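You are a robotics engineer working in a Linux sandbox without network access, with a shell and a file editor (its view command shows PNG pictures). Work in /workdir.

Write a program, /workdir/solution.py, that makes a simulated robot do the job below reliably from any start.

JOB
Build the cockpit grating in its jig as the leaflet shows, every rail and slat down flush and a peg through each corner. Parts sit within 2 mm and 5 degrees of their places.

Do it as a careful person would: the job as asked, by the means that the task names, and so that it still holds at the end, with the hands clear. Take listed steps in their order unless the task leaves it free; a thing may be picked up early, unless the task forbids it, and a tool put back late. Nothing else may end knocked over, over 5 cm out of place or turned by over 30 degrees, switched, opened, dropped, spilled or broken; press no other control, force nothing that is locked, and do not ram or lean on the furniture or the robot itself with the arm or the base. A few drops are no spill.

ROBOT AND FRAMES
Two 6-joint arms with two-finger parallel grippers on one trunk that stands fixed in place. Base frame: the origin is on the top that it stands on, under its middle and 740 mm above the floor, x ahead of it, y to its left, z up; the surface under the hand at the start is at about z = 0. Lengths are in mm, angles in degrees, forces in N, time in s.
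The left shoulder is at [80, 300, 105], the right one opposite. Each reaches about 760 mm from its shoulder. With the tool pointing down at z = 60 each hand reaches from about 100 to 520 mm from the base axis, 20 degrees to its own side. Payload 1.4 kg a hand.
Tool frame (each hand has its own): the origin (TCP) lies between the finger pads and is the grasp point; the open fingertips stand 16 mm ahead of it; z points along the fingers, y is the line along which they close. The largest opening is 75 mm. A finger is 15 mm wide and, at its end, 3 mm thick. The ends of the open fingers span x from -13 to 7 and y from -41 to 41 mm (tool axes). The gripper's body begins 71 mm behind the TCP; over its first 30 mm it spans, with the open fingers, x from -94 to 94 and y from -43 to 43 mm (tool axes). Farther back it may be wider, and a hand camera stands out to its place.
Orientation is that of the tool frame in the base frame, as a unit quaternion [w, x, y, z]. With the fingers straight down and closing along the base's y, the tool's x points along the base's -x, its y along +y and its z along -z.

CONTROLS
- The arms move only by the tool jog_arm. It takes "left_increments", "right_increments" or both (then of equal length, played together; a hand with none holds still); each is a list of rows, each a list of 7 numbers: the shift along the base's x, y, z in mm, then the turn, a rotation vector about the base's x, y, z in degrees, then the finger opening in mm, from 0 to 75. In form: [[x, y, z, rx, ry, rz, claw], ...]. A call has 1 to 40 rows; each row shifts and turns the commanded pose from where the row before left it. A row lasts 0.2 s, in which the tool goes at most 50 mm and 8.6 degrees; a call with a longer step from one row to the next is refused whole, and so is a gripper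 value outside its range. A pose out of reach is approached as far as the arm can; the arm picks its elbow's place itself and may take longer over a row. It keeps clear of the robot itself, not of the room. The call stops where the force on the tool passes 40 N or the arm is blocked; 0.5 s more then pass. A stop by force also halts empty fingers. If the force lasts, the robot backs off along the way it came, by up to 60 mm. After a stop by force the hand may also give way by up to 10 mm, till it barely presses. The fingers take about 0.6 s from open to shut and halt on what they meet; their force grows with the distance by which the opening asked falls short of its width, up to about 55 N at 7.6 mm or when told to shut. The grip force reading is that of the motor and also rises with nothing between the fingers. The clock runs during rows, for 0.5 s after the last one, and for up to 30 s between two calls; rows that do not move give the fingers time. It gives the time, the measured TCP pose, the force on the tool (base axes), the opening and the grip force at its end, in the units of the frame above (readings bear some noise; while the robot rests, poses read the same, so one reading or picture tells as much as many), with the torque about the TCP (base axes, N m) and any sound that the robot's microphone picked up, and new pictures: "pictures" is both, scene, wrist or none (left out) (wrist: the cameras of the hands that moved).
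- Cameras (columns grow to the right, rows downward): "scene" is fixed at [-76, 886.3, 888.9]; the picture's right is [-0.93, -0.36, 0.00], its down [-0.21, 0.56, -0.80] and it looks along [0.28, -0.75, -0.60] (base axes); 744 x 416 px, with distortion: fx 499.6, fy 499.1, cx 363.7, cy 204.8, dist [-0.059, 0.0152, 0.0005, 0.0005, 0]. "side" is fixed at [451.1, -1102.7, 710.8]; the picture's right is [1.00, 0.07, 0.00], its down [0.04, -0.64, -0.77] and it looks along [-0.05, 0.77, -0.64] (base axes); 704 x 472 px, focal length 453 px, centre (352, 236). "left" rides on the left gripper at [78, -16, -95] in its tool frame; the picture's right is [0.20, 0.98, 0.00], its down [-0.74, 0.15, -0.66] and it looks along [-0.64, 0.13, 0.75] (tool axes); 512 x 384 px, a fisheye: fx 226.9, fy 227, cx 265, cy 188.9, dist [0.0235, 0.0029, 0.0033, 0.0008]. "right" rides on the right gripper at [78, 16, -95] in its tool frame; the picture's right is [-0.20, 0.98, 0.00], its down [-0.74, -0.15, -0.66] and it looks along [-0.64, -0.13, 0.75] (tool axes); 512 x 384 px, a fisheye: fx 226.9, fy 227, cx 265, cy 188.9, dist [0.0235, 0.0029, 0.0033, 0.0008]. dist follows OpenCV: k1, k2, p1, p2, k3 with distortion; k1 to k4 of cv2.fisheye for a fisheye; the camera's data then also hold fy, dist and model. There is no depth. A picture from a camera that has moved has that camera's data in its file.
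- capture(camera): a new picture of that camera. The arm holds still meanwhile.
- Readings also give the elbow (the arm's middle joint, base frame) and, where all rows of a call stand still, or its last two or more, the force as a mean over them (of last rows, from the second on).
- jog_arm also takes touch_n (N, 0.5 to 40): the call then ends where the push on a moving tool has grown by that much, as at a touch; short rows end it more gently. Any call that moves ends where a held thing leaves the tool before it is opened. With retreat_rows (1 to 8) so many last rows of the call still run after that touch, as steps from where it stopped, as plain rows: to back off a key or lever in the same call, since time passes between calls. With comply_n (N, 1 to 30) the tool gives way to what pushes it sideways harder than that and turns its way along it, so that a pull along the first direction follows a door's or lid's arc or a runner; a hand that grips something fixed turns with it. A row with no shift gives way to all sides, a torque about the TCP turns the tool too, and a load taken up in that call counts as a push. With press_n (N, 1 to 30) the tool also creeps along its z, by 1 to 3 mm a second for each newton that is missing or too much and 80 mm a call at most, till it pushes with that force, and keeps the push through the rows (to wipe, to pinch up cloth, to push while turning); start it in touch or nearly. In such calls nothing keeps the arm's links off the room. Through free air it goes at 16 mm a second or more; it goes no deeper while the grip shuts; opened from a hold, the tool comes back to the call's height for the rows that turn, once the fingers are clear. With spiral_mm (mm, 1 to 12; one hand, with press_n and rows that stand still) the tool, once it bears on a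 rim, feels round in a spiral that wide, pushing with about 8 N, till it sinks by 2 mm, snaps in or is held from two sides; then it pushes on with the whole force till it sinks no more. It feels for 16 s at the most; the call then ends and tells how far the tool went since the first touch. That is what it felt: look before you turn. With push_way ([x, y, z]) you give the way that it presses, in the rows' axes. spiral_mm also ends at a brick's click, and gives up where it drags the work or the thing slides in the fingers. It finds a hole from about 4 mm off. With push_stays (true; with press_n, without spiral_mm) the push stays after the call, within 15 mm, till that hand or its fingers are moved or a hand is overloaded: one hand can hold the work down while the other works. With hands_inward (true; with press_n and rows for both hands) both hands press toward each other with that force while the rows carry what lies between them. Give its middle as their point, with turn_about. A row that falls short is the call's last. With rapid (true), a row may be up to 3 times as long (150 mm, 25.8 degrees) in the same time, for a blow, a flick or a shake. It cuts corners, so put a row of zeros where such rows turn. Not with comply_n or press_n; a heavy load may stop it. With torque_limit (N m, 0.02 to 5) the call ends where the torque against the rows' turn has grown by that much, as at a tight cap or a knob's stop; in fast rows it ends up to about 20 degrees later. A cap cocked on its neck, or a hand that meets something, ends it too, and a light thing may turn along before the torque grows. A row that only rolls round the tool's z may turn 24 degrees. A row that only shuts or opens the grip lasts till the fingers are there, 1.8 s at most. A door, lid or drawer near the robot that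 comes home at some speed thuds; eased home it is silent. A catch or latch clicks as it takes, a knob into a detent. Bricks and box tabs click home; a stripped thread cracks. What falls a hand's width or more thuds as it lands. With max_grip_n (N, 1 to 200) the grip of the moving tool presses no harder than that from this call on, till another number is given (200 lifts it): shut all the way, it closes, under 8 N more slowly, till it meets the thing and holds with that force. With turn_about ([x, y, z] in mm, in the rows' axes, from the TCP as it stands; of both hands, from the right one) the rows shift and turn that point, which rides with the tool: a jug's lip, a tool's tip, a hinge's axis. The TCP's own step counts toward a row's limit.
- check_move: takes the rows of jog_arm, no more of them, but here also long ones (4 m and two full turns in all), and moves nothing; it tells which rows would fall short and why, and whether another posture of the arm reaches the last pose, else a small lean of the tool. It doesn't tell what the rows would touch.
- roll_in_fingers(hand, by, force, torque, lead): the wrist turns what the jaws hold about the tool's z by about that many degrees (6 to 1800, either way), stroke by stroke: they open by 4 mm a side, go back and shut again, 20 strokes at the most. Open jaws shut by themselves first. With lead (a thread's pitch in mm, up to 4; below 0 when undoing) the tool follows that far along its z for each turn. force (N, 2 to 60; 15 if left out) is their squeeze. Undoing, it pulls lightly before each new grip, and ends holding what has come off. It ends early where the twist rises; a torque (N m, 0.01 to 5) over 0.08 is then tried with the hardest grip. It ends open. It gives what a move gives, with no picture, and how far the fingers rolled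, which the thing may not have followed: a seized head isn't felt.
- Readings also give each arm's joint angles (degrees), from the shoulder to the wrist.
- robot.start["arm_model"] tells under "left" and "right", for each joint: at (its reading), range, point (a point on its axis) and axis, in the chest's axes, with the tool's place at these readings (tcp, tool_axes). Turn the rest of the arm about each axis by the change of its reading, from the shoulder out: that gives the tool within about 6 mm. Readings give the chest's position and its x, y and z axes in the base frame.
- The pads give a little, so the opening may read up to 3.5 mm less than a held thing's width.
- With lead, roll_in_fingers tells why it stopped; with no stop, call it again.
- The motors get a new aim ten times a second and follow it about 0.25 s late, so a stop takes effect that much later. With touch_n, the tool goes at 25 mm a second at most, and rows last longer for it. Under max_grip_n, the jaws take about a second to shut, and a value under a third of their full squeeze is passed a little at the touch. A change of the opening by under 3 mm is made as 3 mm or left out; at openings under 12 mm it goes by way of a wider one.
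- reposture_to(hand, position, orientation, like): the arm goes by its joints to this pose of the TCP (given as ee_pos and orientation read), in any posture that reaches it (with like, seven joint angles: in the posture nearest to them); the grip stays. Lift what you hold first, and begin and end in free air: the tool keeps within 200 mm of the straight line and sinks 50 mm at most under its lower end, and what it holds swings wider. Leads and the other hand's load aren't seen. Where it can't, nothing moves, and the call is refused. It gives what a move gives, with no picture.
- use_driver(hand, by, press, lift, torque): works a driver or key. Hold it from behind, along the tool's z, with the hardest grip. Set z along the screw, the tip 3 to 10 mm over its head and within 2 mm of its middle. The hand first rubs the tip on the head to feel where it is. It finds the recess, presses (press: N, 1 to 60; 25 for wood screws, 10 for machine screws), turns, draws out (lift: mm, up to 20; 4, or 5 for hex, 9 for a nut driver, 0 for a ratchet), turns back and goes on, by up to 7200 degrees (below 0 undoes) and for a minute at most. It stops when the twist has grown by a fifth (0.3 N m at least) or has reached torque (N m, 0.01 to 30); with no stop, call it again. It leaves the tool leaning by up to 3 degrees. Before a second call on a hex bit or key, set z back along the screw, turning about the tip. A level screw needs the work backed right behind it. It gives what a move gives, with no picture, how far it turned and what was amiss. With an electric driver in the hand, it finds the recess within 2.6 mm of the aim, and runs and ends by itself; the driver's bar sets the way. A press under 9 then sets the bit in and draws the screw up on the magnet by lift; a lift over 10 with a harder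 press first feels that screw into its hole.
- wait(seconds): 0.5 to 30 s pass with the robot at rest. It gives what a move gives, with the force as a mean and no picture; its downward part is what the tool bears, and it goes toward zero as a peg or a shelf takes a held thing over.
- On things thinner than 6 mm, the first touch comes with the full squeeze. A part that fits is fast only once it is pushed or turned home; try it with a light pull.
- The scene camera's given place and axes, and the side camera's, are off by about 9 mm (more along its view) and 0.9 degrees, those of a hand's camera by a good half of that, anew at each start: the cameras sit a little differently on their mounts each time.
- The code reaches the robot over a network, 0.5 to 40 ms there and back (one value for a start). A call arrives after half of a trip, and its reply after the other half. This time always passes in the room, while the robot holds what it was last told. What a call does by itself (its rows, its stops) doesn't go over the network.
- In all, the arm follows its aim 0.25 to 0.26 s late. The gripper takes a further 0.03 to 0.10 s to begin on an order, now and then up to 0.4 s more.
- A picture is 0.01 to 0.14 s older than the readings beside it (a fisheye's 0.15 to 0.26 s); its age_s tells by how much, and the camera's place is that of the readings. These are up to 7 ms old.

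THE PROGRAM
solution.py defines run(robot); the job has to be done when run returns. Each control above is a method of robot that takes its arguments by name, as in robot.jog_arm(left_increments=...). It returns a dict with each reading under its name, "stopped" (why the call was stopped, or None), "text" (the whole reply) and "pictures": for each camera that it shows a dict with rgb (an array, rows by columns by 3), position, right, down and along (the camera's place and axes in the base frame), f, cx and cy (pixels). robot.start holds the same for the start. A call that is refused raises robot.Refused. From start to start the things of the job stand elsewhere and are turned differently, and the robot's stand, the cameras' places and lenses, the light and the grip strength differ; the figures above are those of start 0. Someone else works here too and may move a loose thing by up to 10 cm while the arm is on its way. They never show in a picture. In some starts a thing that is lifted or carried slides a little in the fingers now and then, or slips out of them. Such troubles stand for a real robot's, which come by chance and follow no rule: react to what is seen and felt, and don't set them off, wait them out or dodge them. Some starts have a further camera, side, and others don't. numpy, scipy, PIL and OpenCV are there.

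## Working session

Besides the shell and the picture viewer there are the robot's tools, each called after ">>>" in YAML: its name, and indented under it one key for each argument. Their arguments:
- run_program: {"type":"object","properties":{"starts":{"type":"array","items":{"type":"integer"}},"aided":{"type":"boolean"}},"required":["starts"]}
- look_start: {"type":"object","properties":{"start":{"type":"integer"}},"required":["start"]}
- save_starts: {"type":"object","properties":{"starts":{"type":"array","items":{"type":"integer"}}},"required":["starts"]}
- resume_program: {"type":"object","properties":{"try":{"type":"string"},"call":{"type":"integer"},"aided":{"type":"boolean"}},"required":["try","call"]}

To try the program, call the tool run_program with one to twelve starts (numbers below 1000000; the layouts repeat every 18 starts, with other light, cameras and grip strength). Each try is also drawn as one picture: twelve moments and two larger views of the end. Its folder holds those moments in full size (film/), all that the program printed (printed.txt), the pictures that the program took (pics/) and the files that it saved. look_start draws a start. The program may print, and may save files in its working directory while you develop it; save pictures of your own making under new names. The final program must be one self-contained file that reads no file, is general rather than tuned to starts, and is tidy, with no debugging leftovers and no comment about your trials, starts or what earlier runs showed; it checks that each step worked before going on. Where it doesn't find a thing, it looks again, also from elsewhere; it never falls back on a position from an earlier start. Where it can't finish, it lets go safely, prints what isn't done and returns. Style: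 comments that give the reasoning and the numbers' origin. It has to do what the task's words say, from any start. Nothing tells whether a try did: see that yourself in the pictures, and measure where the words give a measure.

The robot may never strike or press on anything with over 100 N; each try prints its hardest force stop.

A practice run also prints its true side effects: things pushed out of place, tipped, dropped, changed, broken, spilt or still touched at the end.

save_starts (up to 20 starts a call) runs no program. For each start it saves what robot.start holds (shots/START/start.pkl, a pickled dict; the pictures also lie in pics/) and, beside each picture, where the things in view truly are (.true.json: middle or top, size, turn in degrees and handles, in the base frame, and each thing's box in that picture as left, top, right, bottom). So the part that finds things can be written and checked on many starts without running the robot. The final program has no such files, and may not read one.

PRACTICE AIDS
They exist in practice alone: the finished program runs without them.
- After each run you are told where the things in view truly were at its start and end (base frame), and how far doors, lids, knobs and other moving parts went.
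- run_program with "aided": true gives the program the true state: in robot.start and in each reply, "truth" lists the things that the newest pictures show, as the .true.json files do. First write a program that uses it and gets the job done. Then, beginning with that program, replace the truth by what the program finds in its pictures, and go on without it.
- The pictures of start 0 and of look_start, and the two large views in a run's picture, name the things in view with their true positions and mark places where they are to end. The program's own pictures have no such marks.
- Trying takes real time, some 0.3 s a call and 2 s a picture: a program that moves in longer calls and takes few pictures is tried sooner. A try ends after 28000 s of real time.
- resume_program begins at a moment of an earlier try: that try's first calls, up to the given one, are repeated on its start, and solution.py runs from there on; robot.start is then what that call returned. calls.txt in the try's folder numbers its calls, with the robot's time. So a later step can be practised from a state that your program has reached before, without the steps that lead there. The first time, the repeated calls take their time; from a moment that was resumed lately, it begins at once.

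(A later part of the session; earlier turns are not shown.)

```bash
cd /workdir && cat src/40_scene.py src/50_arm.py
```

```text
# ---------------------------------------------------------------- what is believed about the bench

class Load:
    """A part in a hand: its pose in the frame of the hand's camera, and that pose's covariance."""

    def __init__(self, thing, mount, hold, width):
        self.thing, self.grasp, self.width = thing, inverse(mount) @ hold, width
        self.doubt = np.diag(spread(1.0, 0.8) ** 2)
        # Between flat pads it can pivot, and slide two ways.
        moves = [inverse(mount) @ motion(twist, TIP) @ hold for twist in np.diag(spread([0, 7, 0], [6, 0, 3]))]
        slides = np.array([twist_between(self.grasp, T, apply(self.grasp, thing.middle)) for T in moves])
        self.slide = slides.T @ slides

    def enter(self, view, doubt):
        """Put the part where the view should show it, and give this covariance in the base's axes."""
        self.thing.T = view.T @ self.grasp
        turn = np.kron(np.eye(2), view.T[:3, :3])
        return turn @ doubt @ turn.T

    def learn(self, view, covariance):
        turn = np.kron(np.eye(2), view.T[:3, :3])
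        self.grasp, self.doubt = inverse(view.T) @ self.thing.T, turn.T @ covariance @ turn

    def follow_slide(self, view, things):
        """Take it that the part has slid in the fingers if that explains the picture clearly better."""
        self.doubt = self.doubt + np.diag(spread(0.15, 0.15) ** 2) + self.slide / 400
        still, slid = (view.best_fit([self.thing], block_diag(1e-12 * np.eye(6), self.enter(view, doubt)),
                                     [*things, self.thing], [self.thing], tries)
                       for doubt, tries in ((self.doubt, 1), (self.doubt + self.slide, 6)))
        if slid and slid.support > (1.1 * max(still.support, 0) + 1 if still else 0):
            self.learn(view, 4 * slid.covariance[6:, 6:])


class Scene:
    """One Kalman filter over both arms' calibrations and the poses of all things at rest."""
    # What the calibration leaves unexplained in a camera's pose, anew in each picture.
    JITTER = spread(0.12, 0.4)

    def __init__(self):
        self.calibrations = {hand: Calibration(hand) for hand in HANDS}
        self.things, self.bench = [], None
        self.P = np.diag(np.tile(Calibration.SPREAD, len(HANDS)) ** 2)

    def span(self, item):
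        """Where a hand's or a thing's unknowns stand in the state."""
        size = len(Calibration.SPREAD)
        if item in HANDS:
            return np.arange(size) + size * HANDS.index(item)
        return np.arange(6) + size * len(HANDS) + 6 * self.things.index(item)

    def add(self, thing, doubt):
        self.things.append(thing)
        self.P = np.pad(self.P, (0, 6))
        self.loosen(thing, doubt)
        return thing

    def remove(self, thing):
        self.P = np.delete(np.delete(self.P, self.span(thing), 0), self.span(thing), 1)
        self.things.remove(thing)

    def loosen(self, thing, doubt):
        """Allow that the thing has moved by about this much."""
        self.P[self.span(thing), self.span(thing)] += doubt ** 2

    def tie(self, thing, anchor, doubt):
        """Take it that the thing is where it is believed to be, relative to another, within this much."""
        ride = np.eye(len(self.P))
        lever = np.block([[np.eye(3), np.zeros((3, 3))], [np.cross(np.eye(3), thing.centre - anchor.centre).T, np.eye(3)]])
        ride[self.span(thing)] = lever @ ride[self.span(anchor)]
        self.P = ride @ self.P @ ride.T
        self.loosen(thing, doubt)

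    def doubt(self, thing):
        return np.sqrt(np.diag(self.P)[self.span(thing)])

    def of_kind(self, *kinds):
        return [thing for thing in self.things if thing.kind in kinds]

    @property
    def jig(self):
        return next(iter(self.of_kind(JIG)), None)

    def absent(self, kind):
        return KIT[kind] - len(self.of_kind(kind))

    def step(self, change):
        for hand, calibration in self.calibrations.items():
            calibration.values += change[self.span(hand)]
        for thing in self.things:
            thing.T = motion(change[self.span(thing)], thing.centre) @ thing.T

    def measure(self, H, miss, noise):
        """The plain Kalman update for H @ state = miss."""
        gain = np.linalg.solve(H @ self.P @ H.T + np.diag(noise ** 2), H @ self.P).T
        self.step(gain @ miss)
        self.P -= gain @ H @ self.P
        self.P = (self.P + self.P.T) / 2

    def learn_mount(self, hand, lens, tips, opening):
        """The fingertips' pixels tie the camera to the fingers."""
        calibration = self.calibrations[hand]
        points = (FINGER_APEX + [0, opening / 2, 0]) * [[1, -1, 1], [1, 1, 1]]

        def pixels(values):
            return lens.project(apply(inverse(calibration.mount(values)), points)).ravel()

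        H = np.zeros((4, len(self.P)))
        steps = Calibration.SPREAD * 1e-3
        H[:, self.span(hand)] = np.array([pixels(calibration.values + step) - pixels(calibration.values)
                                          for step in np.diag(steps)]).T / steps
        self.measure(H, tips.ravel() - pixels(calibration.values), np.full(4, 0.7))

    def slopes(self, view, targets):
        """How the twists of the view's camera and of the targets follow from the state."""
        H = np.zeros((6 + 6 * len(targets), len(self.P)))
        H[:6, self.span(view.calibration.hand)] = view.calibration.camera_slopes(view.q, view.way)
        for k, thing in enumerate(targets):
            H[np.arange(6) + 6 * k + 6, self.span(thing)] = 1
        return H

    def place_roughly(self, view, thing, T, noise):
        """Learn that the view, with its pose as it stands, shows the thing about at T."""
        H = self.slopes(view, [thing])
        carried = np.r_[H[:3], H[3:6] + np.cross(H[:3].T, thing.centre - view.eye).T]
        self.measure(H[6:] - carried, twist_between(thing.T, T, thing.centre), noise)

    def observe(self, view, load=None, tries=1, slack=1.0):
        """Fit a view, the load of its hand included, and learn from it if it bears the belief out."""
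        view.reset()
        if load:
            load.follow_slide(view, self.things)
        targets = [thing for thing in self.things if view.sight_of(thing) > 0.02]
        riders = [load.thing] if load else []
        H = self.slopes(view, targets)
        prior = H @ self.P @ H.T
        prior[:6, :6] += np.diag((slack * self.JITTER) ** 2)
        n, joint = len(prior), prior
        if load:
            joint = block_diag(prior, load.enter(view, load.doubt))
        before = [thing.T for thing in targets]
        view.edges = view.best_fit(targets + riders, joint, self.things + riders, riders, tries) if len(joint) > 6 else None
        for thing, T in zip(targets, before):
            thing.T = T
        if view.edges and view.edges.support > 0:
            gain = np.linalg.solve(prior, H @ self.P).T
            self.step(gain @ view.edges.twists[:n])
            self.P -= gain @ (prior - view.edges.covariance[:n, :n]) @ gain.T
            self.P = (self.P + self.P.T) / 2
            if load:
                load.learn(view, view.edges.covariance[n:, n:])
            return True
        return False
# ---------------------------------------------------------------- driving an arm

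class Mishap(Exception):
    """A step didn't go as planned; the job goes on from what is then seen."""


class Arm:
    """One arm: what it was told, what it reads and what it holds.

    The joints are springs with dry friction. A joint that moves trails its `aim` by its
    friction, to which the weight of arm and load adds a `sag` that is learnt on the way.
    """
    PLAY = 0.12 * DEG                                              # a joint's smallest useful step
    STIFFNESS = np.array([80, 80, 80, 10, 10, 10]) * 1e3           # N mm a radian, from pressing on the jig

    def __init__(self, robot, calibration):
        self.robot, self.calibration, self.hand = robot, calibration, calibration.hand
        self.reply = robot.start
        self.q = read_joints(self.reply, self.hand)
        self.aim, self.way, self.sag = self.q.copy(), np.zeros(6), np.zeros(6)
        self.claw, self.load = min(self.opening, 75.0), None
        # By how much the last picture showed the hand to be off its calibrated pose; it holds nearby.
        self.drift = np.eye(4)

    @property
    def opening(self):
        return self.reply[self.hand + "_grip_width"]

    @property
    def tool(self):
        return self.drift @ self.calibration.tool(self.q, self.way)

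    @property
    def hold(self):
        """The load's pose in the tool frame."""
        return self.calibration.mount() @ self.load.grasp

    def joints(self, T):
        return self.calibration.joints(inverse(self.drift) @ T, self.way)

    def friction(self, q):
        """How far each joint trails a slow aim; the shoulder's friction grows with the torque on it."""
        torque = abs(self.calibration.gravity_torque(q)[0] + Calibration.MEAN_TORQUE[0])
        return np.array([0.18, 0.17 + 0.056 * torque, 0.42, 0.3, 0.28, 0.25]) * DEG

    def play(self, aims, claw=None):
        """Run a row for each of these commanded joint angles."""
        if not np.isfinite(aims).all():
            raise Mishap("a pose is out of reach")
        self.claw = self.claw if claw is None else float(claw)
        chain = [self.aim]
        for aim in np.clip(aims, JOINT_MIN - 1.5 * DEG, JOINT_MAX + 1.5 * DEG):
            chain += list(np.linspace(chain[-1], aim, 2 + int(self.length([chain[-1], aim], 46, 8)[0]))[1:])
        for first in range(0, len(chain) - 1, 40):
            chunk = chain[first:first + 41]
            rows = [[*twist[3:].tolist(), *(twist[:3] / DEG).tolist(), self.claw] for twist in self.twists(chunk)]
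            self.reply = self.robot.jog_arm(**{self.hand + "_increments": rows})
            self.follow_backlash(chunk, read_joints(self.reply, self.hand))
            cut_short = self.reply["stopped"] or re.search("out of reach|would meet", self.reply["text"])
            # After a stop the robot goes on from where it is.
            self.aim = self.q.copy() if cut_short else chunk[-1]
            if self.load and self.opening < self.load.width - 5:
                raise Mishap(f"the {self.load.thing.kind} slipped out")
            if cut_short:
                raise Mishap("the arm was stopped")

    def twists(self, points):
        poses = forward(self.hand, np.array(points))
        return np.array([twist_between(a, b, a[:3, 3]) for a, b in zip(poses, poses[1:])])

    def length(self, points, stride, turn):
        """How many rows of so many millimetres and degrees each step between these joint angles takes."""
        return (np.linalg.norm(self.twists(points).reshape(-1, 2, 3), axis=2) / [turn * DEG, stride]).max(1)

    def follow_backlash(self, aims, end):
        """Note the sense in which each joint moved last on its way to `end`."""
        trail, slack = [self.q], 1.8 * self.friction(end)
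        for aim in aims[1:-1]:
            trail.append(np.clip(trail[-1], aim - self.sag - slack, aim - self.sag + slack))
        for step in np.diff([*trail, end], axis=0):
            self.way = np.clip(self.way + step / self.PLAY, -1, 1)
        self.q = end

    def paced(self, points, stride):
        """Joint angles along a polyline, one for each row, eased at both ends."""
        points = np.array([self.q, *points])
        fine = np.concatenate([np.linspace(a, b, 8, endpoint=False) for a, b in zip(points, points[1:])] + [points[-1:]])
        along = np.r_[0, np.cumsum(self.length(fine, stride, min(6.5, stride / 3)) + 1e-9)]
        pace = np.r_[0.4, np.ones(max(0, int(along[-1] - 0.5))), 0.75, 0.35]
        return np.array([np.interp(np.cumsum(pace) / pace.sum() * along[-1], along, joint) for joint in fine.T]).T

    def follow(self, points, stride=38.0, claw=None):
        """Go along a polyline of joint angles through free air, with each aim ahead by the friction."""
        if not np.isfinite(points).all():
            raise Mishap("a pose is out of reach")
        aims, q, sense, lead = [], self.q, np.zeros(6), self.aim - self.q
        for goal in self.paced(points, stride):
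            sense = np.where(np.abs(goal - q) > self.PLAY, np.sign(goal - q), sense)
            q = np.where(sense * (goal - q) > 0, goal, q)
            aims.append(q + np.where(sense, self.sag + self.friction(goal) * sense, lead))
        self.play(aims, claw)
        # Half of a miss is put down to stick and slip.
        self.sag += 0.5 * np.abs(sense) * np.clip(q - self.q, -1.5 * DEG, 1.5 * DEG)

    def glide(self, T, stride=12.0, within=np.inf):
        """Go straight to a tool pose, and correct till the fingertips are within so many millimetres of it."""
        start = self.tool
        self.follow([self.joints(blend(start, T, share)) for share in (1 / 3, 2 / 3, 1)], stride)
        for _ in range(3):
            if self.miss(T) > within:
                self.follow([self.joints(T)], stride)

    def miss(self, T):
        """How far the fingertips, or the corners of the load, are from where they would be at this tool pose."""
        points = apply(self.hold, self.load.thing.box) if self.load else TIP[None]
        return np.linalg.norm(apply(self.tool, points) - apply(T, points), axis=1).max()

    def strain(self, q, point, force):
        """What to add to an aim so that the hand, staying at q, pushes with this force at this point."""
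        frames = links(self.hand, q)
        point = apply(frames[-1] @ inverse(self.calibration.tool(q)), point)
        return np.array([T[:3, axis] @ np.cross(point - T[:3, 3], force)
                         for T, axis in zip(frames, (2, 1, 1, 1, 0, 2))]) / self.STIFFNESS

    def work(self, steps):
        """Go through steps in touch with something: each a tool pose, a point, the force there, and its rows."""
        aims, last, lead = [self.aim], self.q, self.aim - self.q - self.sag
        for T, point, force, rows in steps:
            q = self.joints(T)
            strain = self.strain(q, point, force)
            # The lead over a joint's friction changes sides as far as the joint is to move or push the other way.
            friction = self.friction(q)
            lead = np.clip(lead + 3 * (q - last + strain), -friction, friction)
            aims += list(np.linspace(aims[-1], q + self.sag + lead + strain, rows + 1)[1:])
            last = q
        self.play(aims[1:])

    def relax(self):
        """Stop pushing."""
        self.play(np.linspace(self.aim, self.q + self.sag, 3)[1:])

    def grip(self, claw):
        self.play([self.aim], claw)

    def raised(self, T, height):
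        """This tool pose lifted, and leant outward as little as the arm's reach demands."""
        tip = apply(T, TIP)
        axis = unit(np.cross(tip - ARM_BASE[self.hand], [0, 0, 1]))
        poses = np.array([shift(z=height) @ motion(np.r_[axis * lean * DEG, 0, 0, 0], tip) @ T for lean in range(40)])
        return poses[np.argmax(np.minimum(joint_room(self.joints(poses)), DEG))]

    def view(self):
        picture = self.robot.capture(camera=self.hand)["pictures"][self.hand]
        return View(picture, self.calibration, self.q, self.way, self.opening)
```

```bash
cd /workdir && cat src/55_room.py src/60_plan.py
```

```text
# ---------------------------------------------------------------- keeping clear of things

def finger_outline(heights):
    """Points round a finger at these values of the tool's z, with y = 0 on the pad; the inner ones come first."""
    x0, x1, thickness = (np.interp(heights, FINGER[::-1, 0], column) for column in FINGER[::-1, 1:].T)
    return np.concatenate([np.c_[x, thickness * outer, heights] for outer in (0, 1) for x in (x0, x1)])


def on_both_fingers(points, half_opening):
    points = points + np.multiply.outer(half_opening, [0, 1, 0])[..., None, :]
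    return np.concatenate([points, points * [1, -1, 1]], -2)


FINGER_END = finger_outline(np.array([19.5, 16, 12, 6, 0, -7, -14, -22]))
FINGER_ROOT = finger_outline(np.array([-32, -44, -56]))
# The gripper's lower edges, and the camera's housing, a ball of 17 mm.
HAND_BODY = np.array([(x, y, -60) for x in np.linspace(-105, 5, 5) for y in np.linspace(-50, 50, 5) if x in (-105, 5) or abs(y) == 50]
                     + [(-105, y, -85) for y in (-50, 0, 50)], float)
CAMERA_BALL = np.r_[17 * np.eye(3), -17 * np.eye(3), [[12, 0, 12], [-40, 0, 10]]] + [0, 0, -5]
# Balls of 40 mm along the forearm and the wrist: the link, and the place in it.
ARM_BALLS = ((2, (120, 0, 60)), (2, (180, 0, 60)), (3, (0, 0, 0)), (4, (0, 0, 0)), (5, (0, 0, -50)))
TALL = 1000


class Room:
    """Height maps of what the hands must keep clear of: a fine one for the fingers' ends, a generous one for the rest."""
    FINE, COARSE = Chart(1.5), Chart(4.0)

    def __init__(self, scene, *without):
        self.calibrations = scene.calibrations
        blocks = []
        for thing in scene.things:
            if thing.kind == JIG:
                blocks += [apply(thing.T, box_corners(lo, hi)) for lo, hi in zip(thing.shape.los, thing.shape.his)]
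            elif thing.kind == LEAFLET:
                # Nothing reaches under the card, and its stand is as long as the card's shadow and half again.
                slopes = [apply(thing.T, box_corners([-6, -214, z], [0, 214, z])) for z in np.linspace(0, 300, 21)]
                back = thing.T[:3, 0] * [1, 1, 0] * 270
                blocks += [np.r_[low, high, slopes[0] + back] for low, high in zip(slopes, slopes[1:])]
            elif thing not in without:
                blocks += self.bar_blocks(thing)
        ring = Dowel.ring(np.arange(16) * np.pi / 8)
        blocks.append(ring * 55 + [0, 0, TALL])                                 # the post between the arms
        for base in ARM_BASE.values():
            blocks += [base * [1, 1, 0] + ring * 62 + [0, 0, TALL], base * [1, 1, 0] + box_corners([-35, -100, 0], [35, 100, 10])]
        # Other benches with things on them adjoin this one, and a wall runs behind it.
        wall = scene.bench[:, 0].max() + 25
        blocks.append(box_corners([wall, Chart.LOW[1], 0], [*Chart.HIGH, TALL]))
        self.fine, self.coarse = (self.draw(chart, blocks, scene.bench, margin)
                                  for chart, margin in ((self.FINE, 1.5), (self.COARSE, 12)))

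    @staticmethod
    def bar_blocks(thing):
        """An upright part as it is, laps and all; any other as its box."""
        if thing.kind in (LONG_RAIL, SHORT_RAIL) and thing.T[2, 2] > 0.9:
            return [apply(thing.T, box_corners(lo, hi)) for lo, hi in zip(thing.shape.los, thing.shape.his)]
        return [apply(thing.T, thing.shape.skin())] if thing.kind == PEG else [thing.corners]

    @staticmethod
    def draw(chart, blocks, bench, margin):
        heights = chart.grow(chart.outline(bench), 16) * np.float32(-50) + 50
        for block in sorted(blocks, key=lambda block: block[:, 2].max()):
            chart.fill(heights, block, block[:, 2].max())
        return chart.grow(heights, margin)

    def clear(self, points, fine=False, floor=0.0):
        """The least height of each set of points over what lies under them."""
        ground = self.fine[self.FINE.index(points)] if fine else self.coarse[self.COARSE.index(points)]
        return (points[..., 2] - np.maximum(ground, floor)).min(-1)

    def headroom(self, hand, q, tools, half_opening, floor=0.0):
        """The clearance of all of the arm but the fingers' ends."""
        calibration = self.calibrations[hand]
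        body = np.r_[HAND_BODY, CAMERA_BALL + calibration.nominal[:3, 3]]
        frames = links(hand, q)
        balls = np.stack([apply(frames[link], place) for link, place in ARM_BALLS], -2)
        rims = np.concatenate([balls + step for step in ([30, 0, -40], [-30, 0, -40], [0, 30, -40], [0, -30, -40])], -2)
        # The arm doesn't stand in its own way.
        rims[..., 2] += 2 * TALL * (np.linalg.norm((rims - ARM_BASE[hand])[..., :2], axis=-1) < 80)
        parts = apply(tools, body), apply(tools, on_both_fingers(FINGER_ROOT, half_opening)), rims
        return self.clear(np.concatenate(parts, -2), floor=floor)

    def rate(self, hand, tools, widths):
        """The cost of gripping or letting go at these tool poses, infinite if impossible, and the gap for each finger."""
        calibration = self.calibrations[hand]
        costs, gaps = np.full(len(tools), np.inf), np.zeros(len(tools))
        # The fingers come from above and close about level.
        at = np.flatnonzero((tools[:, 2, 2] < -0.4) & (np.abs(tools[:, 2, 1]) < 0.45))
        at = at[joint_room(solve_joints(hand, tools[at])) > -8 * DEG]
        q = calibration.joints(tools[at])
        spare = joint_room(q)
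        at, q, spare = (values[spare > 2 * DEG] for values in (at, q, spare))
        tools, half = tools[at], np.broadcast_to(widths, len(costs))[at] / 2
        head = self.headroom(hand, q, tools, half + 6)
        cost = np.where(head > 2, 1.5 * ramp(spare, 16 * DEG, 2 * DEG) ** 2 + ramp(head, 16, 2), np.inf)
        # Room beside a finger and along it, the gap that this allows, and what less room would cost.
        free = self.clear(apply(tools, on_both_fingers(FINGER_END, half)), fine=True) > 1
        outer = FINGER_END[len(FINGER_END) // 2:]
        lengthwise = np.repeat([-1, 1], len(outer) // 2)[:, None] * [1, 0, 0]
        for beside, along, gap, penalty in ((4.5, 0, 3.5, np.inf), (9, 1, 5.5, 1.2), (15, 3, 9.0, 0.4)):
            free &= self.clear(apply(tools, on_both_fingers(outer + along * lengthwise, half + beside)), fine=True) > 1
            cost[~free] += penalty
            gaps[at[free]] = gap
        costs[at] = cost
        return costs, gaps

    def clearance(self, arm, q, half_opening, floor=0.0):
        """The clearance of the whole arm and of its load at these joint angles."""
        tools = arm.calibration.tool(q)
        points = on_both_fingers(FINGER_END[::2], half_opening)
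        if arm.load:
            lo, hi = arm.load.thing.shape.lo, arm.load.thing.shape.hi
            points = np.r_[points, apply(arm.hold, np.linspace(box_corners(lo, hi)[:4], box_corners(lo, hi)[4:], 11).reshape(-1, 3))]
        return np.minimum(self.headroom(arm.hand, q, tools, half_opening, floor), self.clear(apply(tools, points), floor=floor))

    def route(self, arm, goal, half_opening):
        """Joint angles to pass on the way to a goal: the best of many ways through two points drawn toward a high posture."""
        rng = np.random.default_rng(0)
        shares = np.clip(np.sort(rng.uniform(-0.4, 1.4, (250, 2, 6)), axis=1), 0, 1)
        together = rng.random(len(shares)) < 0.6
        shares[together] = shares[together][..., :1]
        vias = arm.q + shares * (goal - arm.q)
        high = np.c_[rng.uniform(-20, 25, len(vias)), rng.uniform(-15, 20, len(vias)), rng.uniform(-30, -5, len(vias))] * DEG
        pull = rng.random((len(vias), 1, 1)) ** 2 * rng.uniform(0.5, 1, (len(vias), 2, 1))
        vias[..., 1:4] += pull * (high[:, None] - vias[..., 1:4])
        ways = np.concatenate([np.broadcast_to(arm.q, (len(vias), 1, 6)), vias, np.broadcast_to(goal, (len(vias), 1, 6))], 1)
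        q = np.concatenate([np.linspace(ways[:, k], ways[:, k + 1], 14, axis=1) for k in range(3)], 1)
        # Someone may have stood a peg anywhere. The ends of the way are given, so no more room than theirs is asked.
        clear = self.clearance(arm, q, half_opening, floor=PEG_LENGTH)
        tips = apply(arm.calibration.tool(q), TIP)
        steps = np.linalg.norm(np.diff(tips, axis=1), axis=2) + 60 * np.abs(np.diff(q, axis=1)).max(2)
        gone = np.pad(np.cumsum(steps, axis=1), ((0, 0), (1, 0)))
        wanted = np.minimum(np.minimum(clear[:, :1] + 0.1 * gone, clear[:, -1:] + 0.1 * (gone[:, -1:] - gone)), 24)
        lack = (wanted - clear).max(1)
        # A load is carried low, so that it wouldn't fall far.
        best = np.argmin(40 * np.maximum(lack, 0) + gone[:, -1] + 3 * bool(arm.load) * tips[..., 2].mean(1))
        if lack[best] > 18:
            raise Mishap("no free way")
        return ways[best, 1:]
# ---------------------------------------------------------------- choosing grips and ways

def seat(x, y, yaw=0):
    return pose(rot_z(yaw * DEG), (x, y, BOARD_TOP))


# The parts' places in the jig's frame, in the leaflet's order; the rails' pockets face inward.
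SEATS = {LONG_RAIL: [seat(0, 90, 180), seat(0, -90)],
         SHORT_RAIL: [seat(-132, 0, -90), seat(132, 0, 90)],
         PEG: [seat(x, y) for x in (-132, 132) for y in (-90, 90)],
         BEARER: [seat(0, k * PITCH) for k in (-1, 0, 1)],
         SLAT: [seat(k * PITCH, 0, 90) for k in range(-2, 3)]}
# What it costs to pick a part up and set it down once more, in the units of `Room.rate`.
TRIP = 2.2
# A part to fetch; the hand, and the part's turn, grip and width; the places where it may go, the cost of going
# on from each, the numbers of the seats that lead the list; and points to keep away from.
Trip = collections.namedtuple("Trip", "thing hand turn grip width places values seats shun", defaults=[()])
Push = collections.namedtuple("Push", "thing hand tools end")


def about_middle(kind, R):
    middle = Thing(kind, None).middle
    return pose(R, middle - R @ middle)


class Grips:
    """The ways to hold a kind of part: tool poses in its frame with their widths and costs, and the part's symmetries."""

    def __init__(self, kind):
        self.kind, rows = kind, []
        if kind == PEG:
            turns = [rot_x(flip) @ rot_z(yaw * DEG) for flip in (0, np.pi) for yaw in range(0, 360, 15)]
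            for pitch in (-30, -20, -10, 0, 10, 20, 30, 40, 46, 51, 54, 57):
                # The middle of the pads' ends lies on the axis, so that they hold the 14 mm that stay above the rails.
                R = rot_y(-pitch * DEG) @ DOWN
                rows.append((pose(R, [0, 0, 28.5] - R @ [0, 0, 9]), 2 * PEG_RADIUS, (abs(pitch - 10) / 45) ** 2))
        else:
            handed = kind in (LONG_RAIL, SHORT_RAIL)
            turns = [np.eye(3)] if handed else [np.eye(3), rot_z(np.pi)]
            rows = [row for k in range(4) for end in range(1 + handed)
                    for row in self.bar_grips(about_middle(kind, rot_x(k * np.pi / 2) @ rot_z(end * np.pi)), k)]
        self.poses, self.widths, self.costs = map(np.array, zip(*rows))
        self.turns = np.array([about_middle(kind, R) for R in turns])

    def askew(self, angle):
        """The symmetries, leant either way along the line on which the fingers close; the squeeze rights the part."""
        pivot = np.array([0, 0, 28.5 if self.kind == PEG else BAR_HEIGHT / 2])
        return np.concatenate([self.turns @ motion(np.r_[sign * angle, np.zeros(5)], pivot) for sign in (-1, 1)])

    def bar_grips(self, face, quarters):
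        """Grips on the full wood between two notches, from above the face that this turn brings up."""
        shape = SHAPES[self.kind]
        _, width, height = np.abs(face[:3, :3] @ (shape.hi - shape.lo))
        top = (BAR_HEIGHT + height) / 2
        outline = finger_outline(np.linspace(FINGER[0, 0], -10, 60))
        for pitch, (depth, weakness) in itertools.product((-20, -10, 0, 10, 20, 30, 38, 44), ((17, 0), (12, 0.3), (9, 0.8), (6.5, 2.5))):
            R = rot_y(-pitch * DEG) @ DOWN
            x, _, z = (outline @ R.T).T
            sunk = x[z < z.min() + depth]
            for along in np.array([-1.5, -0.5, 0.5, 1.5]) * PITCH:
                T = pose(R, (along - (sunk.min() + sunk.max()) / 2, 0, top - depth - z.min()))
                yield face @ T, width, weakness + 0.9 * (abs(along) > PITCH) + (abs(pitch - 5) / 45) ** 2


GRIPS = {kind: Grips(kind) for kind in SEATS}


class Planner:
    """Finds the cheapest way for a part to a seat, by way of free spots on the bench if need be.

    One arm seldom reaches both a part and the jig with the same grip: bearers lie on the other arm's
    side, rails may face the wrong way and far parts can only be taken by their near end.
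    """

    def __init__(self, scene):
        self.scene, self.rng = scene, np.random.default_rng(0)
        # Where a hand's fingertips were when something went wrong, and how the hand was turned.
        self.failures = []

    def rate(self, room, hand, tools, widths):
        costs, gaps = room.rate(hand, tools, widths)
        for failed, T in self.failures:
            costs += 1.5 * (failed == hand) * (np.abs((tools - T)[:, :3] * [80, 80, 80, 1]).max((1, 2)) < 25)
        return costs, gaps

    def table(self, room, grips, places, turns):
        """The cost at each place of each hand's grips, with the part taken in each of these turns."""
        parts = []
        for some in np.array_split(places, 1 + len(places) * len(turns) * len(grips.poses) // 12000):
            tools = some[:, None, None] @ turns[:, None] @ grips.poses
            widths = np.broadcast_to(grips.widths, tools.shape[:3]).ravel()
            parts.append([self.rate(room, hand, tools.reshape(-1, 4, 4), widths)[0].reshape(tools.shape[:3]) for hand in HANDS])
        return np.concatenate(parts, 1).swapaxes(0, 1) + grips.costs / 2

    def open_seats(self, kind):
        taken = [thing.seat for thing in self.scene.of_kind(kind)]
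        return [k for k in range(len(SEATS[kind])) if k not in taken]

    def seat_places(self, kind):
        """A peg is let go a little above its seat."""
        return self.scene.jig.T @ np.array(SEATS[kind])[self.open_seats(kind)] @ shift(z=4 * (kind == PEG))

    def spots(self, room, kind, count):
        """Free places on the bench, and what it costs to crowd other things there."""
        low, high = self.scene.bench.min(0), self.scene.bench.max(0)
        xy = self.rng.uniform(low + 40, high - 40, (12 * count, 2))
        reach = np.min([np.linalg.norm(xy - base[:2], axis=1) for base in ARM_BASE.values()], axis=0)
        xy = xy[(reach > 170) & (reach < 560)]
        places = pose(rot_z(self.rng.uniform(0, 2 * np.pi, len(xy))), np.c_[xy, np.zeros(len(xy))])
        costs = self.crowding(room, kind, places)
        best = np.argsort(costs, kind="stable")[:min(count, np.isfinite(costs).sum())]
        return places[best], costs[best]

    @staticmethod
    def crowding(room, kind, places):
        half = SHAPES[kind].hi
        free = [room.clear(apply(places, np.array(list(itertools.product(
            np.linspace(-1, 1, 15) * (half[0] + spare), np.linspace(-1, 1, 4) * (half[1] + spare), [1.0]))))) > 0 for spare in (4, 20)]
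        return np.where(free[0], 0.8 * ~free[1], np.inf)

    def onward(self, room, kind, count, seating):
        """Seats and this many spots; the cost of going on from each; and of each hand's grips to the best of them."""
        grips, places = GRIPS[kind], self.seat_places(kind)
        values = np.zeros(len(places))
        table = self.table(room, grips, places, grips.turns).min(2) + grips.costs / 2
        if count:
            spots, crowding = self.spots(room, kind, count)
            at_spots = self.table(room, grips, spots, grips.turns).min(2)
            places, table = np.r_[places, spots], np.r_[table, at_spots]
            values = np.r_[values, np.full(len(spots), np.inf)]
            for _ in range(3):
                values[-len(spots):] = TRIP + crowding + (at_spots + (table + values[:, None, None]).min(0)).min((1, 2))
            values[:-len(spots)] = 0 if seating else np.inf
        return places, values, (table + values[:, None, None]).min(0)

    def origins(self, thing, turns, *moved):
        """The cost of each grip on a part where it lies, once these others are out of the way."""
        return self.table(Room(self.scene, thing, *moved), GRIPS[thing.kind], thing.T[None], turns)[0]

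    def trip(self, things, askew=0.0, seating=True):
        """The best first trip for any of these parts of one kind, or None. Without `seating` it ends on a spot."""
        grips, room = GRIPS[things[0].kind], Room(self.scene)
        turns = grips.askew(askew) if askew else grips.turns
        origins = np.array([self.origins(thing, turns) for thing in things])
        for count in (0, 250, 900)[not seating:] if np.isfinite(origins).any() else ():
            places, values, onward = self.onward(room, grips.kind, count, seating)
            total = origins + onward[:, None]
            if total.min() < (np.inf if count else TRIP + 2):
                k, hand, turn, grip = np.unravel_index(total.argmin(), total.shape)
                return Trip(things[k], HANDS[hand], turns[turn], grips.poses[grip], grips.widths[grip], places, values,
                            self.open_seats(grips.kind))
        return None

    def clearing(self, things):
        """A trip that takes away another part which is all that keeps one of these from being gripped."""
        for thing, other in itertools.product(things, self.scene.of_kind(*SEATS)):
            if other not in things and other.seat is None and np.linalg.norm(other.centre - thing.centre) < other.radius + 160:
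                if np.isfinite(self.origins(thing, GRIPS[thing.kind].turns, other)).any():
                    trip = self.trip([other], seating=False)
                    if trip:
                        return trip._replace(shun=(thing.centre,))
        return None

    def destination(self, arm, trip, shun):
        """Where to take the load as it is really held: its pose there, the fingers' gap, and the seat's number or None."""
        room, kind = Room(self.scene), arm.load.thing.kind
        places = trip.places[:, None] @ GRIPS[kind].turns
        tools = shift(z=2) @ places @ inverse(arm.hold)
        costs, gaps = (column.reshape(places.shape[:2])
                       for column in self.rate(room, arm.hand, tools.reshape(-1, 4, 4), arm.load.width))
        spots, extra = trip.places[len(trip.seats):], trip.values.copy()
        extra[len(trip.seats):] += self.crowding(room, kind, spots) + sum(
            5 * (np.linalg.norm(spots[:, :3, 3] - place, axis=1) < 250) for place in shun)
        costs += extra[:, None] + np.nan_to_num(0.15 * np.abs(arm.joints(tools) - arm.q).sum(-1))
        k, turn = np.unravel_index(costs.argmin(), costs.shape)
        return (places[k, turn], gaps[k, turn], dict(enumerate(trip.seats)).get(k)) if np.isfinite(costs.min()) else None

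    def hook_poses(self, room, hand, tips):
        """Tool poses that put the shut fingertips at these points in turn, as upright as reach allows; or None."""
        x, y, _ = (tips - ARM_BASE[hand]).T
        leant = rot_z(np.arctan2(y, x))[:, None] @ rot_y(-np.arange(20, 64) * DEG)
        best, most = None, 3
        for spin in (0, 60, -60, 90, -90):
            R = leant @ rot_z(spin * DEG) @ DOWN
            tools = pose(R, tips[:, None] - R @ TIP)
            reached = joint_room(self.scene.calibrations[hand].joints(tools)) > 3 * DEG
            if reached.any(1).all():
                tools = tools[np.arange(len(tips)), reached.argmax(1)]
                head = room.headroom(hand, self.scene.calibrations[hand].joints(tools), tools, 0.0).min()
                if head > most and room.clear(apply(tools, on_both_fingers(FINGER_END, 3.0)), fine=True).min() > 1:
                    best, most = tools, head
        return best

    def push(self, things):
        """The best way to swing one of these bars within reach: the bar, the hand, the fingers' poses in its frame, its end pose.

        A bar pushed at d from its middle turns about the point at d - sqrt(d^2 + l^2), with l half its length.
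        """
        options = []
        for thing in things:
            room, grips, hi = Room(self.scene, thing), GRIPS[thing.kind], thing.shape.hi
            flat = pose(rot_z(heading(thing.T)), thing.T[:3, 3])
            for d, side, angle in itertools.product(np.array([-0.75, -0.4, 0.4, 0.75]) * hi[0], (-1, 1), (20, 35, 50, 65)):
                pivot = apply(flat, np.array([d - np.sign(d) * np.hypot(d, hi[0]), 0, 0]))
                moves = np.array([motion(np.r_[0, 0, -side * np.sign(d) * a * DEG, 0, 0, 0], pivot) for a in np.linspace(0, angle, 7)])
                if room.clear(apply(moves @ thing.T, thing.shape.skin()) + [0, 0, 2], fine=True).min() > 0:
                    end = moves[-1] @ thing.T
                    reach = min(np.linalg.norm(end[:2, 3] - base[:2]) for base in ARM_BASE.values())
                    cost = min(self.table(room, grips, end[None], grips.turns).min(), 8) + reach / 100 + angle / 60
                    # A leant finger has to come down 16 mm behind the bar to hook it.
                    tips = apply(moves @ flat, np.array([d, side * (hi[1] + 16), 13]))
                    options.append((cost, thing, room, tips, end))
        for _, thing, room, tips, end in sorted(options, key=lambda option: option[0]):
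            for hand in HANDS:
                tools = self.hook_poses(room, hand, tips)
                if tools is not None:
                    return Push(thing, hand, inverse(thing.T) @ tools, end)
        return None

    def viewpoints(self, place, count):
        """Hands and joint angles whose cameras look down on a place from different sides."""
        room, n, found = Room(self.scene), 3000, []
        lean = self.rng.uniform(0, 50 * DEG, n)
        R = rot_z(self.rng.uniform(0, 2 * np.pi, n)) @ rot_y(lean) @ rot_z(self.rng.uniform(0, 2 * np.pi, n)) @ DOWN
        distance = self.rng.uniform(200, 360, n)
        # The fingers cover the picture's lower half, so the place is put 18 degrees above its middle.
        cameras = pose(R @ rot_x(-18 * DEG), place - R[:, :, 2] * distance[:, None])
        for hand, calibration in self.scene.calibrations.items():
            tools = cameras @ inverse(calibration.mount())
            q = calibration.joints(tools)
            at = np.flatnonzero(joint_room(q) > 4 * DEG)
            free = np.minimum(room.headroom(hand, q[at], tools[at], 0.0), room.clear(apply(tools[at], FINGER_END), floor=PEG_LENGTH))
            found += [(hand, q[k], cameras[k, :3, 3], lean[k] + distance[k] / 500) for k in at[free > 30]]
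        chosen = []
        while found and len(chosen) < count:
            chosen.append(min(found, key=lambda new: new[3] + sum(
                ramp(np.linalg.norm(new[2] - old[2]), 160, 0) + (new[0] != old[0]) for old in chosen)))
        return [entry[:2] for entry in chosen]
```

```bash
cd /workdir && cat src/65_fitting.py src/70_job.py
```

```text
# ---------------------------------------------------------------- how a part is worked into its seat
# The joints have under half a millimetre of play and no lead-in, and the arm is good to one or
# two. So a part comes down tilted and a little to one side, till its low edge hangs in the opening;
# is pushed across till that edge meets the wall; and is levelled against the wall.
# A step is the part's x, y, z, roll and pitch from its seat, the force on it, and the rows it takes.

ASIDE, PRESS, SHOVE = 4.0, 4.0, 6.0


def into_corner(ends, sides, roll, pitch):
    """For a bar whose ends meet their walls at the height `ends`, and then its sides at `sides`."""
    return [(ASIDE, ASIDE, ends, roll, -pitch, 0, 0, -PRESS, 3),
            (0, ASIDE, ends - 2, roll, -pitch, -SHOVE, 0, -PRESS, 4),
            (0, ASIDE, sides + 1, roll, 0, -0.6 * SHOVE, 0, -PRESS, 4),
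            (0, 0, sides, roll, 0, 0, -SHOVE, -PRESS, 4),
            (0, 0, sides - 3, 0, 0, 0, -SHOVE, -PRESS, 4),
            (0, 0, 0, 0, 0, 0, -0.4 * SHOVE, -6, 3)]


def wiggle(height, sideways, down):
    """Press, with a sideways force that goes round, to free what hangs on an edge."""
    return [(0, 0, height, 0, 0, sideways * np.cos(a), sideways * np.sin(a), -down, 2) for a in np.arange(5) * np.pi / 2]


STOP_HEIGHT, HALF = STOP_TOP - BOARD_TOP, BAR_HEIGHT / 2
FITTING = {
    LONG_RAIL: into_corner(STOP_HEIGHT, STOP_HEIGHT, 7, 1),
    SHORT_RAIL: into_corner(HALF, STOP_HEIGHT, 0, 1.5),
    BEARER: into_corner(BAR_HEIGHT, HALF, 8, 1.5),
    # A slat finds the bearers' notches first, and then slides along in them till its own notches drop over the bearers.
    SLAT: [(ASIDE, ASIDE, BAR_HEIGHT, 8, 0, 0, 0, -PRESS, 3),
           (ASIDE, 0, BAR_HEIGHT - 1, 8, 0, 0, -SHOVE, -PRESS, 4),
           (ASIDE, 0, BAR_HEIGHT - 4, 0, 0, 0, -SHOVE, -PRESS, 4),
           (ASIDE, 0, HALF + 3, 0, -3, 0, -0.3 * SHOVE, -PRESS, 3),
           (0, 0, HALF + 2, 0, -3, -SHOVE, 0, -PRESS, 6),
           (0, 0, HALF - 3, 0, 0, -0.6 * SHOVE, 0, -PRESS, 4),
           (0, 0, 0, 0, 0, 0, 0, -6, 3)],
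    PEG: [(3.5, 0, BAR_HEIGHT - 0.5, 0, -13, 0, 0, -PRESS, 3),
          (0, 0, BAR_HEIGHT - 1, 0, -13, -4, 0, -PRESS, 4),
          (0, 0, BAR_HEIGHT - 4, 0, 0, -3, 0, -PRESS, 5),
          (0, 0, HALF, 0, 0, 0, 0, -PRESS, 3)]}


def fitting_steps(kind, along, across):
    """Offsets from the seat, forces and rows, mirrored by these two signs; the first is where the part touches down."""
    steps = FITTING[kind] + (wiggle(6, 4, 5) if kind == PEG else wiggle(0, 4, 9)) + [(0, 0, 0, 0, 0, 0, 0, -5, 2)]
    steps = np.array(steps) * [along, across, 1, across, along, along, across, 1, 1]
    return [(pose(rot_y(step[4] * DEG) @ rot_x(step[3] * DEG), step[:3]), step[5:8], int(step[8])) for step in steps]
# ---------------------------------------------------------------- the job

HOVER = 55.0                       # over a grip or a seat: the highest thing, a seated peg, stands 46 mm high
OUTWARD = {"left": 1, "right": -1}


def parked(hand):
    """Folded and turned away from the other arm's work."""
    return np.array([80 * OUTWARD[hand], -10, 10, -10, 0, 0]) * DEG


class Job:
    """Does one step at a time, always the one that the scene as last seen calls for."""

    def __init__(self, robot):
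        self.robot, self.scene = robot, Scene()
        self.arms = {hand: Arm(robot, self.scene.calibrations[hand]) for hand in HANDS}
        self.planner = Planner(self.scene)
        # Places where something went missing or couldn't be made out.
        self.leads = []
        self.trip, self.active, self.surveys = None, None, 0
        self.finger_pictures = {hand: [robot.start["pictures"][hand]["rgb"]] for hand in HANDS}

    # ------------------------------------------------------------ moving

    def rise(self, arm):
        """Go straight up till fingers and load are above all that stands on the bench."""
        points = apply(arm.hold, arm.load.thing.box) if arm.load else TIP[None]
        height = HOVER + 5 - apply(arm.tool, points)[:, 2].min()
        if height > 8:
            start = arm.tool
            arm.follow([arm.joints(arm.raised(start, share * height)) for share in (0.2, 0.4, 0.7, 1)], 14)

    def travel(self, arm, goal, claw=None):
        if self.active not in (None, arm):
            self.park(self.active)
        self.active = arm
        self.rise(arm)
        arm.drift = np.eye(4)
        opening = arm.opening if claw is None else max(claw, arm.opening)
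        arm.follow(Room(self.scene).route(arm, goal, opening / 2), claw=claw)

    def park(self, arm):
        self.travel(arm, parked(arm.hand))
        self.active = None

    # ------------------------------------------------------------ looking

    def look(self, arm, slack=1.0):
        """Learn from a picture. Parts that should be plain to see but aren't are given up, to be sought anew."""
        view = arm.view()
        learnt = self.scene.observe(view, arm.load, slack=slack) or self.scene.observe(view, arm.load, 4, 3 * slack)
        arm.drift = view.T @ inverse(arm.calibration.camera(arm.q, arm.way)) if learnt else np.eye(4)
        for thing in self.scene.of_kind(*SEATS) if view.edges else ():
            share, count = view.edges.agreement(thing)
            if share < 0.3 and count > (12 if thing.kind == PEG else 30) and view.sight_of(thing) > 0.6 and thing.seat is None:
                self.lose(thing)
        return view

    def lose(self, thing):
        self.leads.append(thing.centre)
        self.scene.remove(thing)

    def look_before_acting(self, arm):
        self.look(arm)
        if self.leads:
            raise Mishap("something has been moved")

    def learn_fingers(self, arm):
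        """Tie the camera to the fingers, once pictures against different backgrounds show both tips."""
        pictures = self.finger_pictures[arm.hand]
        arm.grip(75)
        view = arm.view()
        pictures.append(view.rgb)
        tips = find_fingertips(pictures, view.lens, arm.calibration.mount(), arm.opening) if len(pictures) > 2 else None
        if tips is not None:
            self.scene.learn_mount(arm.hand, view.lens, tips, arm.opening)
            del self.finger_pictures[arm.hand]

    def sweep(self, arm):
        """Eight pictures straight down from 350 mm, round the arm's base; each survey takes them from other places."""
        views, out, offset = [], OUTWARD[arm.hand], (0, 15, -15)[self.surveys % 3]
        for side, turn in ((1, 85), (1, 40), (1, -5), (1, -50), (-1, -45), (-1, 0), (-1, 45), (-1, 90)):
            q = np.array([(turn + offset) * out, 10, -8, -6, 36 * side * out, -90 * side * out]) * DEG
            if self.scene.bench is None:
                arm.follow([q])
            else:
                self.travel(arm, q)
            if arm.hand in self.finger_pictures and len(views) >= 2:
                self.learn_fingers(arm)
            # Shut fingers hide far less.
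            if arm.claw:
                arm.grip(0)
            views.append(arm.view())
        return views

    def first_survey(self):
        """Before anything is known, the arms move only high above the bench."""
        scene, views = self.scene, []
        for arm in self.arms.values():
            arm.follow([np.r_[arm.q[0], np.array([10, -8, -6]) * DEG, arm.q[4:]], parked(arm.hand)])
        for arm in self.arms.values():
            views += self.sweep(arm)
            arm.follow([parked(arm.hand)])
        self.surveys += 1
        for view in views:
            view.reset()
        calibrate_on_jig(scene, views)
        if scene.jig:
            for view in sorted(views, key=lambda view: -view.sight_of(scene.jig)):
                scene.observe(view, tries=2)
            for view in views:
                view.reset()
            find_leaflet(scene, views)
            find_bench(scene, views)
            self.leads = find_parts(scene, views)
            # Each part, seen from several sides, improves the calibration far from the jig.
            for view in views:
                scene.observe(view)

    def survey(self):
        views = [view for arm in self.arms.values() for view in self.sweep(arm)]
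        self.surveys += 1
        for view in views:
            self.scene.observe(view, tries=2)
        if self.scene.absent(LEAFLET):
            find_leaflet(self.scene, views)
        self.leads = find_parts(self.scene, views)

    def inspect(self, place):
        """Look for absent parts round a place, from one side after another."""
        views = []
        for hand, q in self.planner.viewpoints(place * [1, 1, 0], 3):
            self.travel(self.arms[hand], q, claw=0)
            views.append(self.look(self.arms[hand]))
            if len(views) > 1:
                find_parts(self.scene, views)
                if not any(map(self.scene.absent, SEATS)):
                    break

    # ------------------------------------------------------------ handling

    def fetch(self, trip):
        arm, thing = self.arms[trip.hand], trip.thing

        def goal():
            return thing.T @ trip.turn @ trip.grip

        def opening():
            costs, gaps = Room(self.scene, thing).rate(arm.hand, goal()[None], trip.width)
            if not np.isfinite(costs[0]):
                raise Mishap("there is less room for the hand than it seemed")
            return trip.width + 2 * gaps[0]

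        self.travel(arm, arm.calibration.joints(arm.raised(goal(), HOVER)), opening())
        self.look_before_acting(arm)
        arm.glide(arm.raised(goal(), 26), 15, within=3)
        self.look_before_acting(arm)
        claw = opening()
        if claw != arm.claw:
            arm.grip(claw)
        # The fingers' gap is what the hand may be off by as it passes the part's top.
        arm.glide(arm.raised(goal(), 20), 8, within=(claw - trip.width) / 5)
        arm.glide(goal(), 7, within=1.3)
        if arm.miss(goal()) > 4:
            raise Mishap("the fingers were held up")
        arm.grip(0)
        # The pads give by up to 3.5 mm.
        if not -4 < arm.opening - trip.width < 3:
            arm.grip(claw)
            self.scene.loosen(thing, ON_THE_BENCH * 2)
            raise Mishap("the grip missed")
        # The squeeze has centred the part and squared it with the pads.
        planned = inverse(trip.grip)
        twist = twist_between(planned, inverse(arm.tool) @ thing.T @ trip.turn, TIP) * [0, 1, 0, 1, 0, 1]
        self.scene.remove(thing)
        self.trip, arm.load = trip, Load(thing, arm.calibration.mount(), motion(twist, TIP) @ planned, trip.width)
        self.rise(arm)
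        self.look(arm)

    def deliver(self, arm):
        choice = self.planner.destination(arm, self.trip, [*self.leads, *self.trip.shun])
        if not choice:
            places, values, _ = self.planner.onward(Room(self.scene), arm.load.thing.kind, 900, True)
            self.trip = self.trip._replace(places=places, values=np.minimum(values, 50))
            choice = self.planner.destination(arm, self.trip, self.leads)
        if not choice:
            raise Mishap("there is no place for the part")
        place, gap, number = choice
        if number is None:
            self.set_down(arm, place, gap)
        else:
            self.put_in(arm, place, gap, number)

    def bring(self, arm, place):
        self.travel(arm, arm.calibration.joints(arm.raised(place @ inverse(arm.hold), HOVER)))
        self.look(arm)

    def let_go(self, arm, gap, T, doubt):
        """Open the fingers on a part that then rests about at T, and look at it from above."""
        thing, width = arm.load.thing, arm.load.width
        arm.relax()
        arm.load, thing.T = None, T
        self.scene.add(thing, doubt)
        arm.grip(width + 2 * gap)
        self.rise(arm)
        self.look(arm)

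    def set_down(self, arm, place, gap):
        known = len(self.leads)
        self.bring(arm, place)
        if len(self.leads) > known:
            raise Mishap("something has been moved")
        tool, thing = place @ inverse(arm.hold), arm.load.thing
        arm.glide(arm.raised(tool, 8), 14, within=3)
        arm.work([(shift(z=-1) @ tool, apply(tool, TIP), (0, 0, force), 3) for force in (0, -1.5)])
        T = shift(*((arm.tool @ arm.hold)[:2, 3] - place[:2, 3])) @ place
        self.let_go(arm, gap, T, ON_THE_BENCH)

    def misfit(self, thing, number):
        """How far a part's corners are from their places in a seat: the most sideways, and the most upward."""
        turns = GRIPS[thing.kind].turns
        points = thing.box * [0, 0, 1] if thing.kind == PEG else thing.box
        offsets = apply(inverse(self.scene.jig.T) @ thing.T, points) - apply(SEATS[thing.kind][number] @ turns, points)
        offset = offsets[np.abs(offsets).sum((1, 2)).argmin()]
        return np.abs(offset[:, :2]).max(), offset[:, 2].max()

    def mirrors(self, arm, place):
        """The signs with which to try the fitting, those first that suit the grip and the arm's reach."""
        kind = arm.load.thing.kind
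        # A short rail has a wall only on its inner side till it is nearly down.
        signs = list(itertools.product((1, -1), (-1,) if kind in (SHORT_RAIL, PEG) else (1, -1)))

        def cost(mirror):
            tools = np.array([place @ offset for offset, _, _ in fitting_steps(kind, *mirror)]) @ inverse(arm.hold)
            q = arm.calibration.joints(tools)
            head = np.nan_to_num(room.headroom(arm.hand, q, tools, arm.opening / 2)).min()
            # With the low end on the grip's side, the press has less leverage to pivot the part in the fingers.
            leverage = kind != PEG and mirror[0] * apply(inverse(arm.hold), TIP)[0] > 0
            return 2 * ramp(joint_room(q).min(), 10 * DEG, 0) + 3 * ramp(head, 10, 0) + leverage

        room = Room(self.scene)
        return sorted(signs, key=cost)

    def work_in(self, arm, place, mirror):
        steps, thing = fitting_steps(arm.load.thing.kind, *mirror), arm.load.thing
        # The tilted part's low corner hangs below its middle.
        touch = steps[0][0]
        dip = -(thing.box @ touch[:3, :3].T)[:, 2].min()

        def tool(offset):
            return place @ offset @ inverse(arm.hold)

        arm.glide(arm.raised(tool(touch), dip + 10), 12, within=2.5)
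        self.look(arm)
        arm.glide(arm.raised(tool(touch), dip + 3), 6, within=1.3)
        steps = [(touch, np.zeros(3), 3), *steps]
        arm.work([(tool(offset), (place @ offset)[:3, 3], place[:3, :3] @ force, rows) for offset, force, rows in steps])

    def put_in(self, arm, place, gap, number):
        thing = arm.load.thing
        place = shift(z=(self.scene.jig.T @ SEATS[thing.kind][number])[2, 3] - min(apply(place, thing.box)[:, 2])) @ place
        jig = self.scene.jig.T
        self.bring(arm, place)
        for mirror in (self.mirrors(arm, place) * 2)[:4]:
            self.work_in(arm, self.scene.jig.T @ inverse(jig) @ place, mirror)
            # Under strain the joints' play puts the hand some millimetres off its readings.
            self.look(arm, slack=6)
            sideways, high = self.misfit(thing, number)
            # The fingertips meet the rail before a peg is quite down.
            if sideways < 3 and high < (7 if thing.kind == PEG else 3.5):
                break
            arm.relax()
            arm.drift = np.eye(4)
            self.rise(arm)
        else:
            self.planner.failures.append((arm.hand, place @ inverse(arm.hold)))
            self.trip.values[:len(self.trip.seats)] = np.inf
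            raise Mishap("the part doesn't go in")
        self.let_go(arm, gap, self.scene.jig.T @ inverse(jig) @ place, spread(0.7, [1, 1, 2]))
        if thing in self.scene.things:
            self.accept(thing, number)

    def accept(self, thing, number):
        """Count a part as seated if it is seen flush; the jig's play is then all that it can be off by."""
        sideways, high = self.misfit(thing, number)
        if sideways < 2.5 and high < 1.8:
            thing.seat = number
            seats = self.scene.jig.T @ SEATS[thing.kind][number] @ GRIPS[thing.kind].turns
            thing.T = seats[np.abs((seats - thing.T) * [50, 50, 50, 1]).sum((1, 2)).argmin()]
            self.scene.tie(thing, self.scene.jig, spread([0.05, 0.05, 0.15], [0.3, 0.3, 0.1]))

    def swing(self, push):
        """Hook a bar with the shut fingers and draw one end of it round, so that it can be gripped."""
        arm, thing = self.arms[push.hand], push.thing
        self.travel(arm, arm.calibration.joints(arm.raised(thing.T @ push.tools[0], HOVER)), claw=0)
        self.look_before_acting(arm)
        arm.glide(arm.raised(thing.T @ push.tools[0], 22), 12, within=3)
        self.look_before_acting(arm)
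        tools = thing.T @ push.tools
        arm.glide(arm.raised(tools[0], 5), 7, within=2.5)
        thing.T = push.end
        self.lose(thing)
        # Pressing harder than 2 N rolls the bar over.
        arm.work([(T, apply(T, TIP), (0, 0, -1.0), 4) for T in tools])
        arm.glide(arm.raised(blend(tools[-1], tools[-2], 0.5), 12), 8)

    # ------------------------------------------------------------ the whole

    def unseated(self, kind):
        return [thing for thing in self.scene.of_kind(kind) if thing.seat is None]

    def advance(self, kind):
        """Bring one part of this kind nearer to its seat. False if there is no way to."""
        things, planner = self.unseated(kind), self.planner
        ways = (lambda: planner.trip(things), lambda: planner.trip(things, 12 * DEG, seating=False),
                lambda: kind != PEG and planner.push(things), lambda: planner.clearing(things),
                lambda: planner.trip(things, 22 * DEG, seating=False))
        plan = next(filter(None, (way() for way in ways)), None) if things else None
        if isinstance(plan, Trip):
            self.fetch(plan)
        elif plan:
            self.swing(plan)
        return bool(plan)

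    def step(self):
        """Do what is next. False when all is done or nothing more can be."""
        scene = self.scene
        absent = any(map(scene.absent, SEATS))
        kind = next(filter(self.planner.open_seats, SEATS), None)
        if not scene.jig:
            self.first_survey()
            return self.surveys < 3 or scene.jig
        if self.active and self.active.load:
            self.deliver(self.active)
        elif self.leads:
            place = self.leads.pop()
            if absent:
                self.inspect(place)
        elif not kind:
            return False
        elif absent and self.surveys < 2 or not self.advance(kind):
            if not scene.absent(kind) or self.surveys > 5:
                return False
            self.survey()
        return True

    def recover(self):
        """After a mishap: note a dropped part, and keep the next plan from repeating the same move."""
        arm = self.active
        if arm and arm.load and arm.opening < arm.load.width - 5:
            self.leads.append(apply(arm.tool @ arm.hold, arm.load.thing.middle))
            arm.load = None
        elif arm and not self.leads:
            self.planner.failures.append((arm.hand, arm.tool))

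    def run(self):
        # The job takes about 40 steps when nothing goes wrong.
        for _ in range(160):
            try:
                if not self.step():
                    break
            except (Mishap, self.robot.Refused):
                self.recover()
        if self.active:
            self.park(self.active)
        left = [f"{len(self.planner.open_seats(kind))} x {kind}" for kind in SEATS if self.planner.open_seats(kind)]
        print("Not done: " + ", ".join(left) if left else "The grating is built.")


def run(robot):
    Job(robot).run()
```

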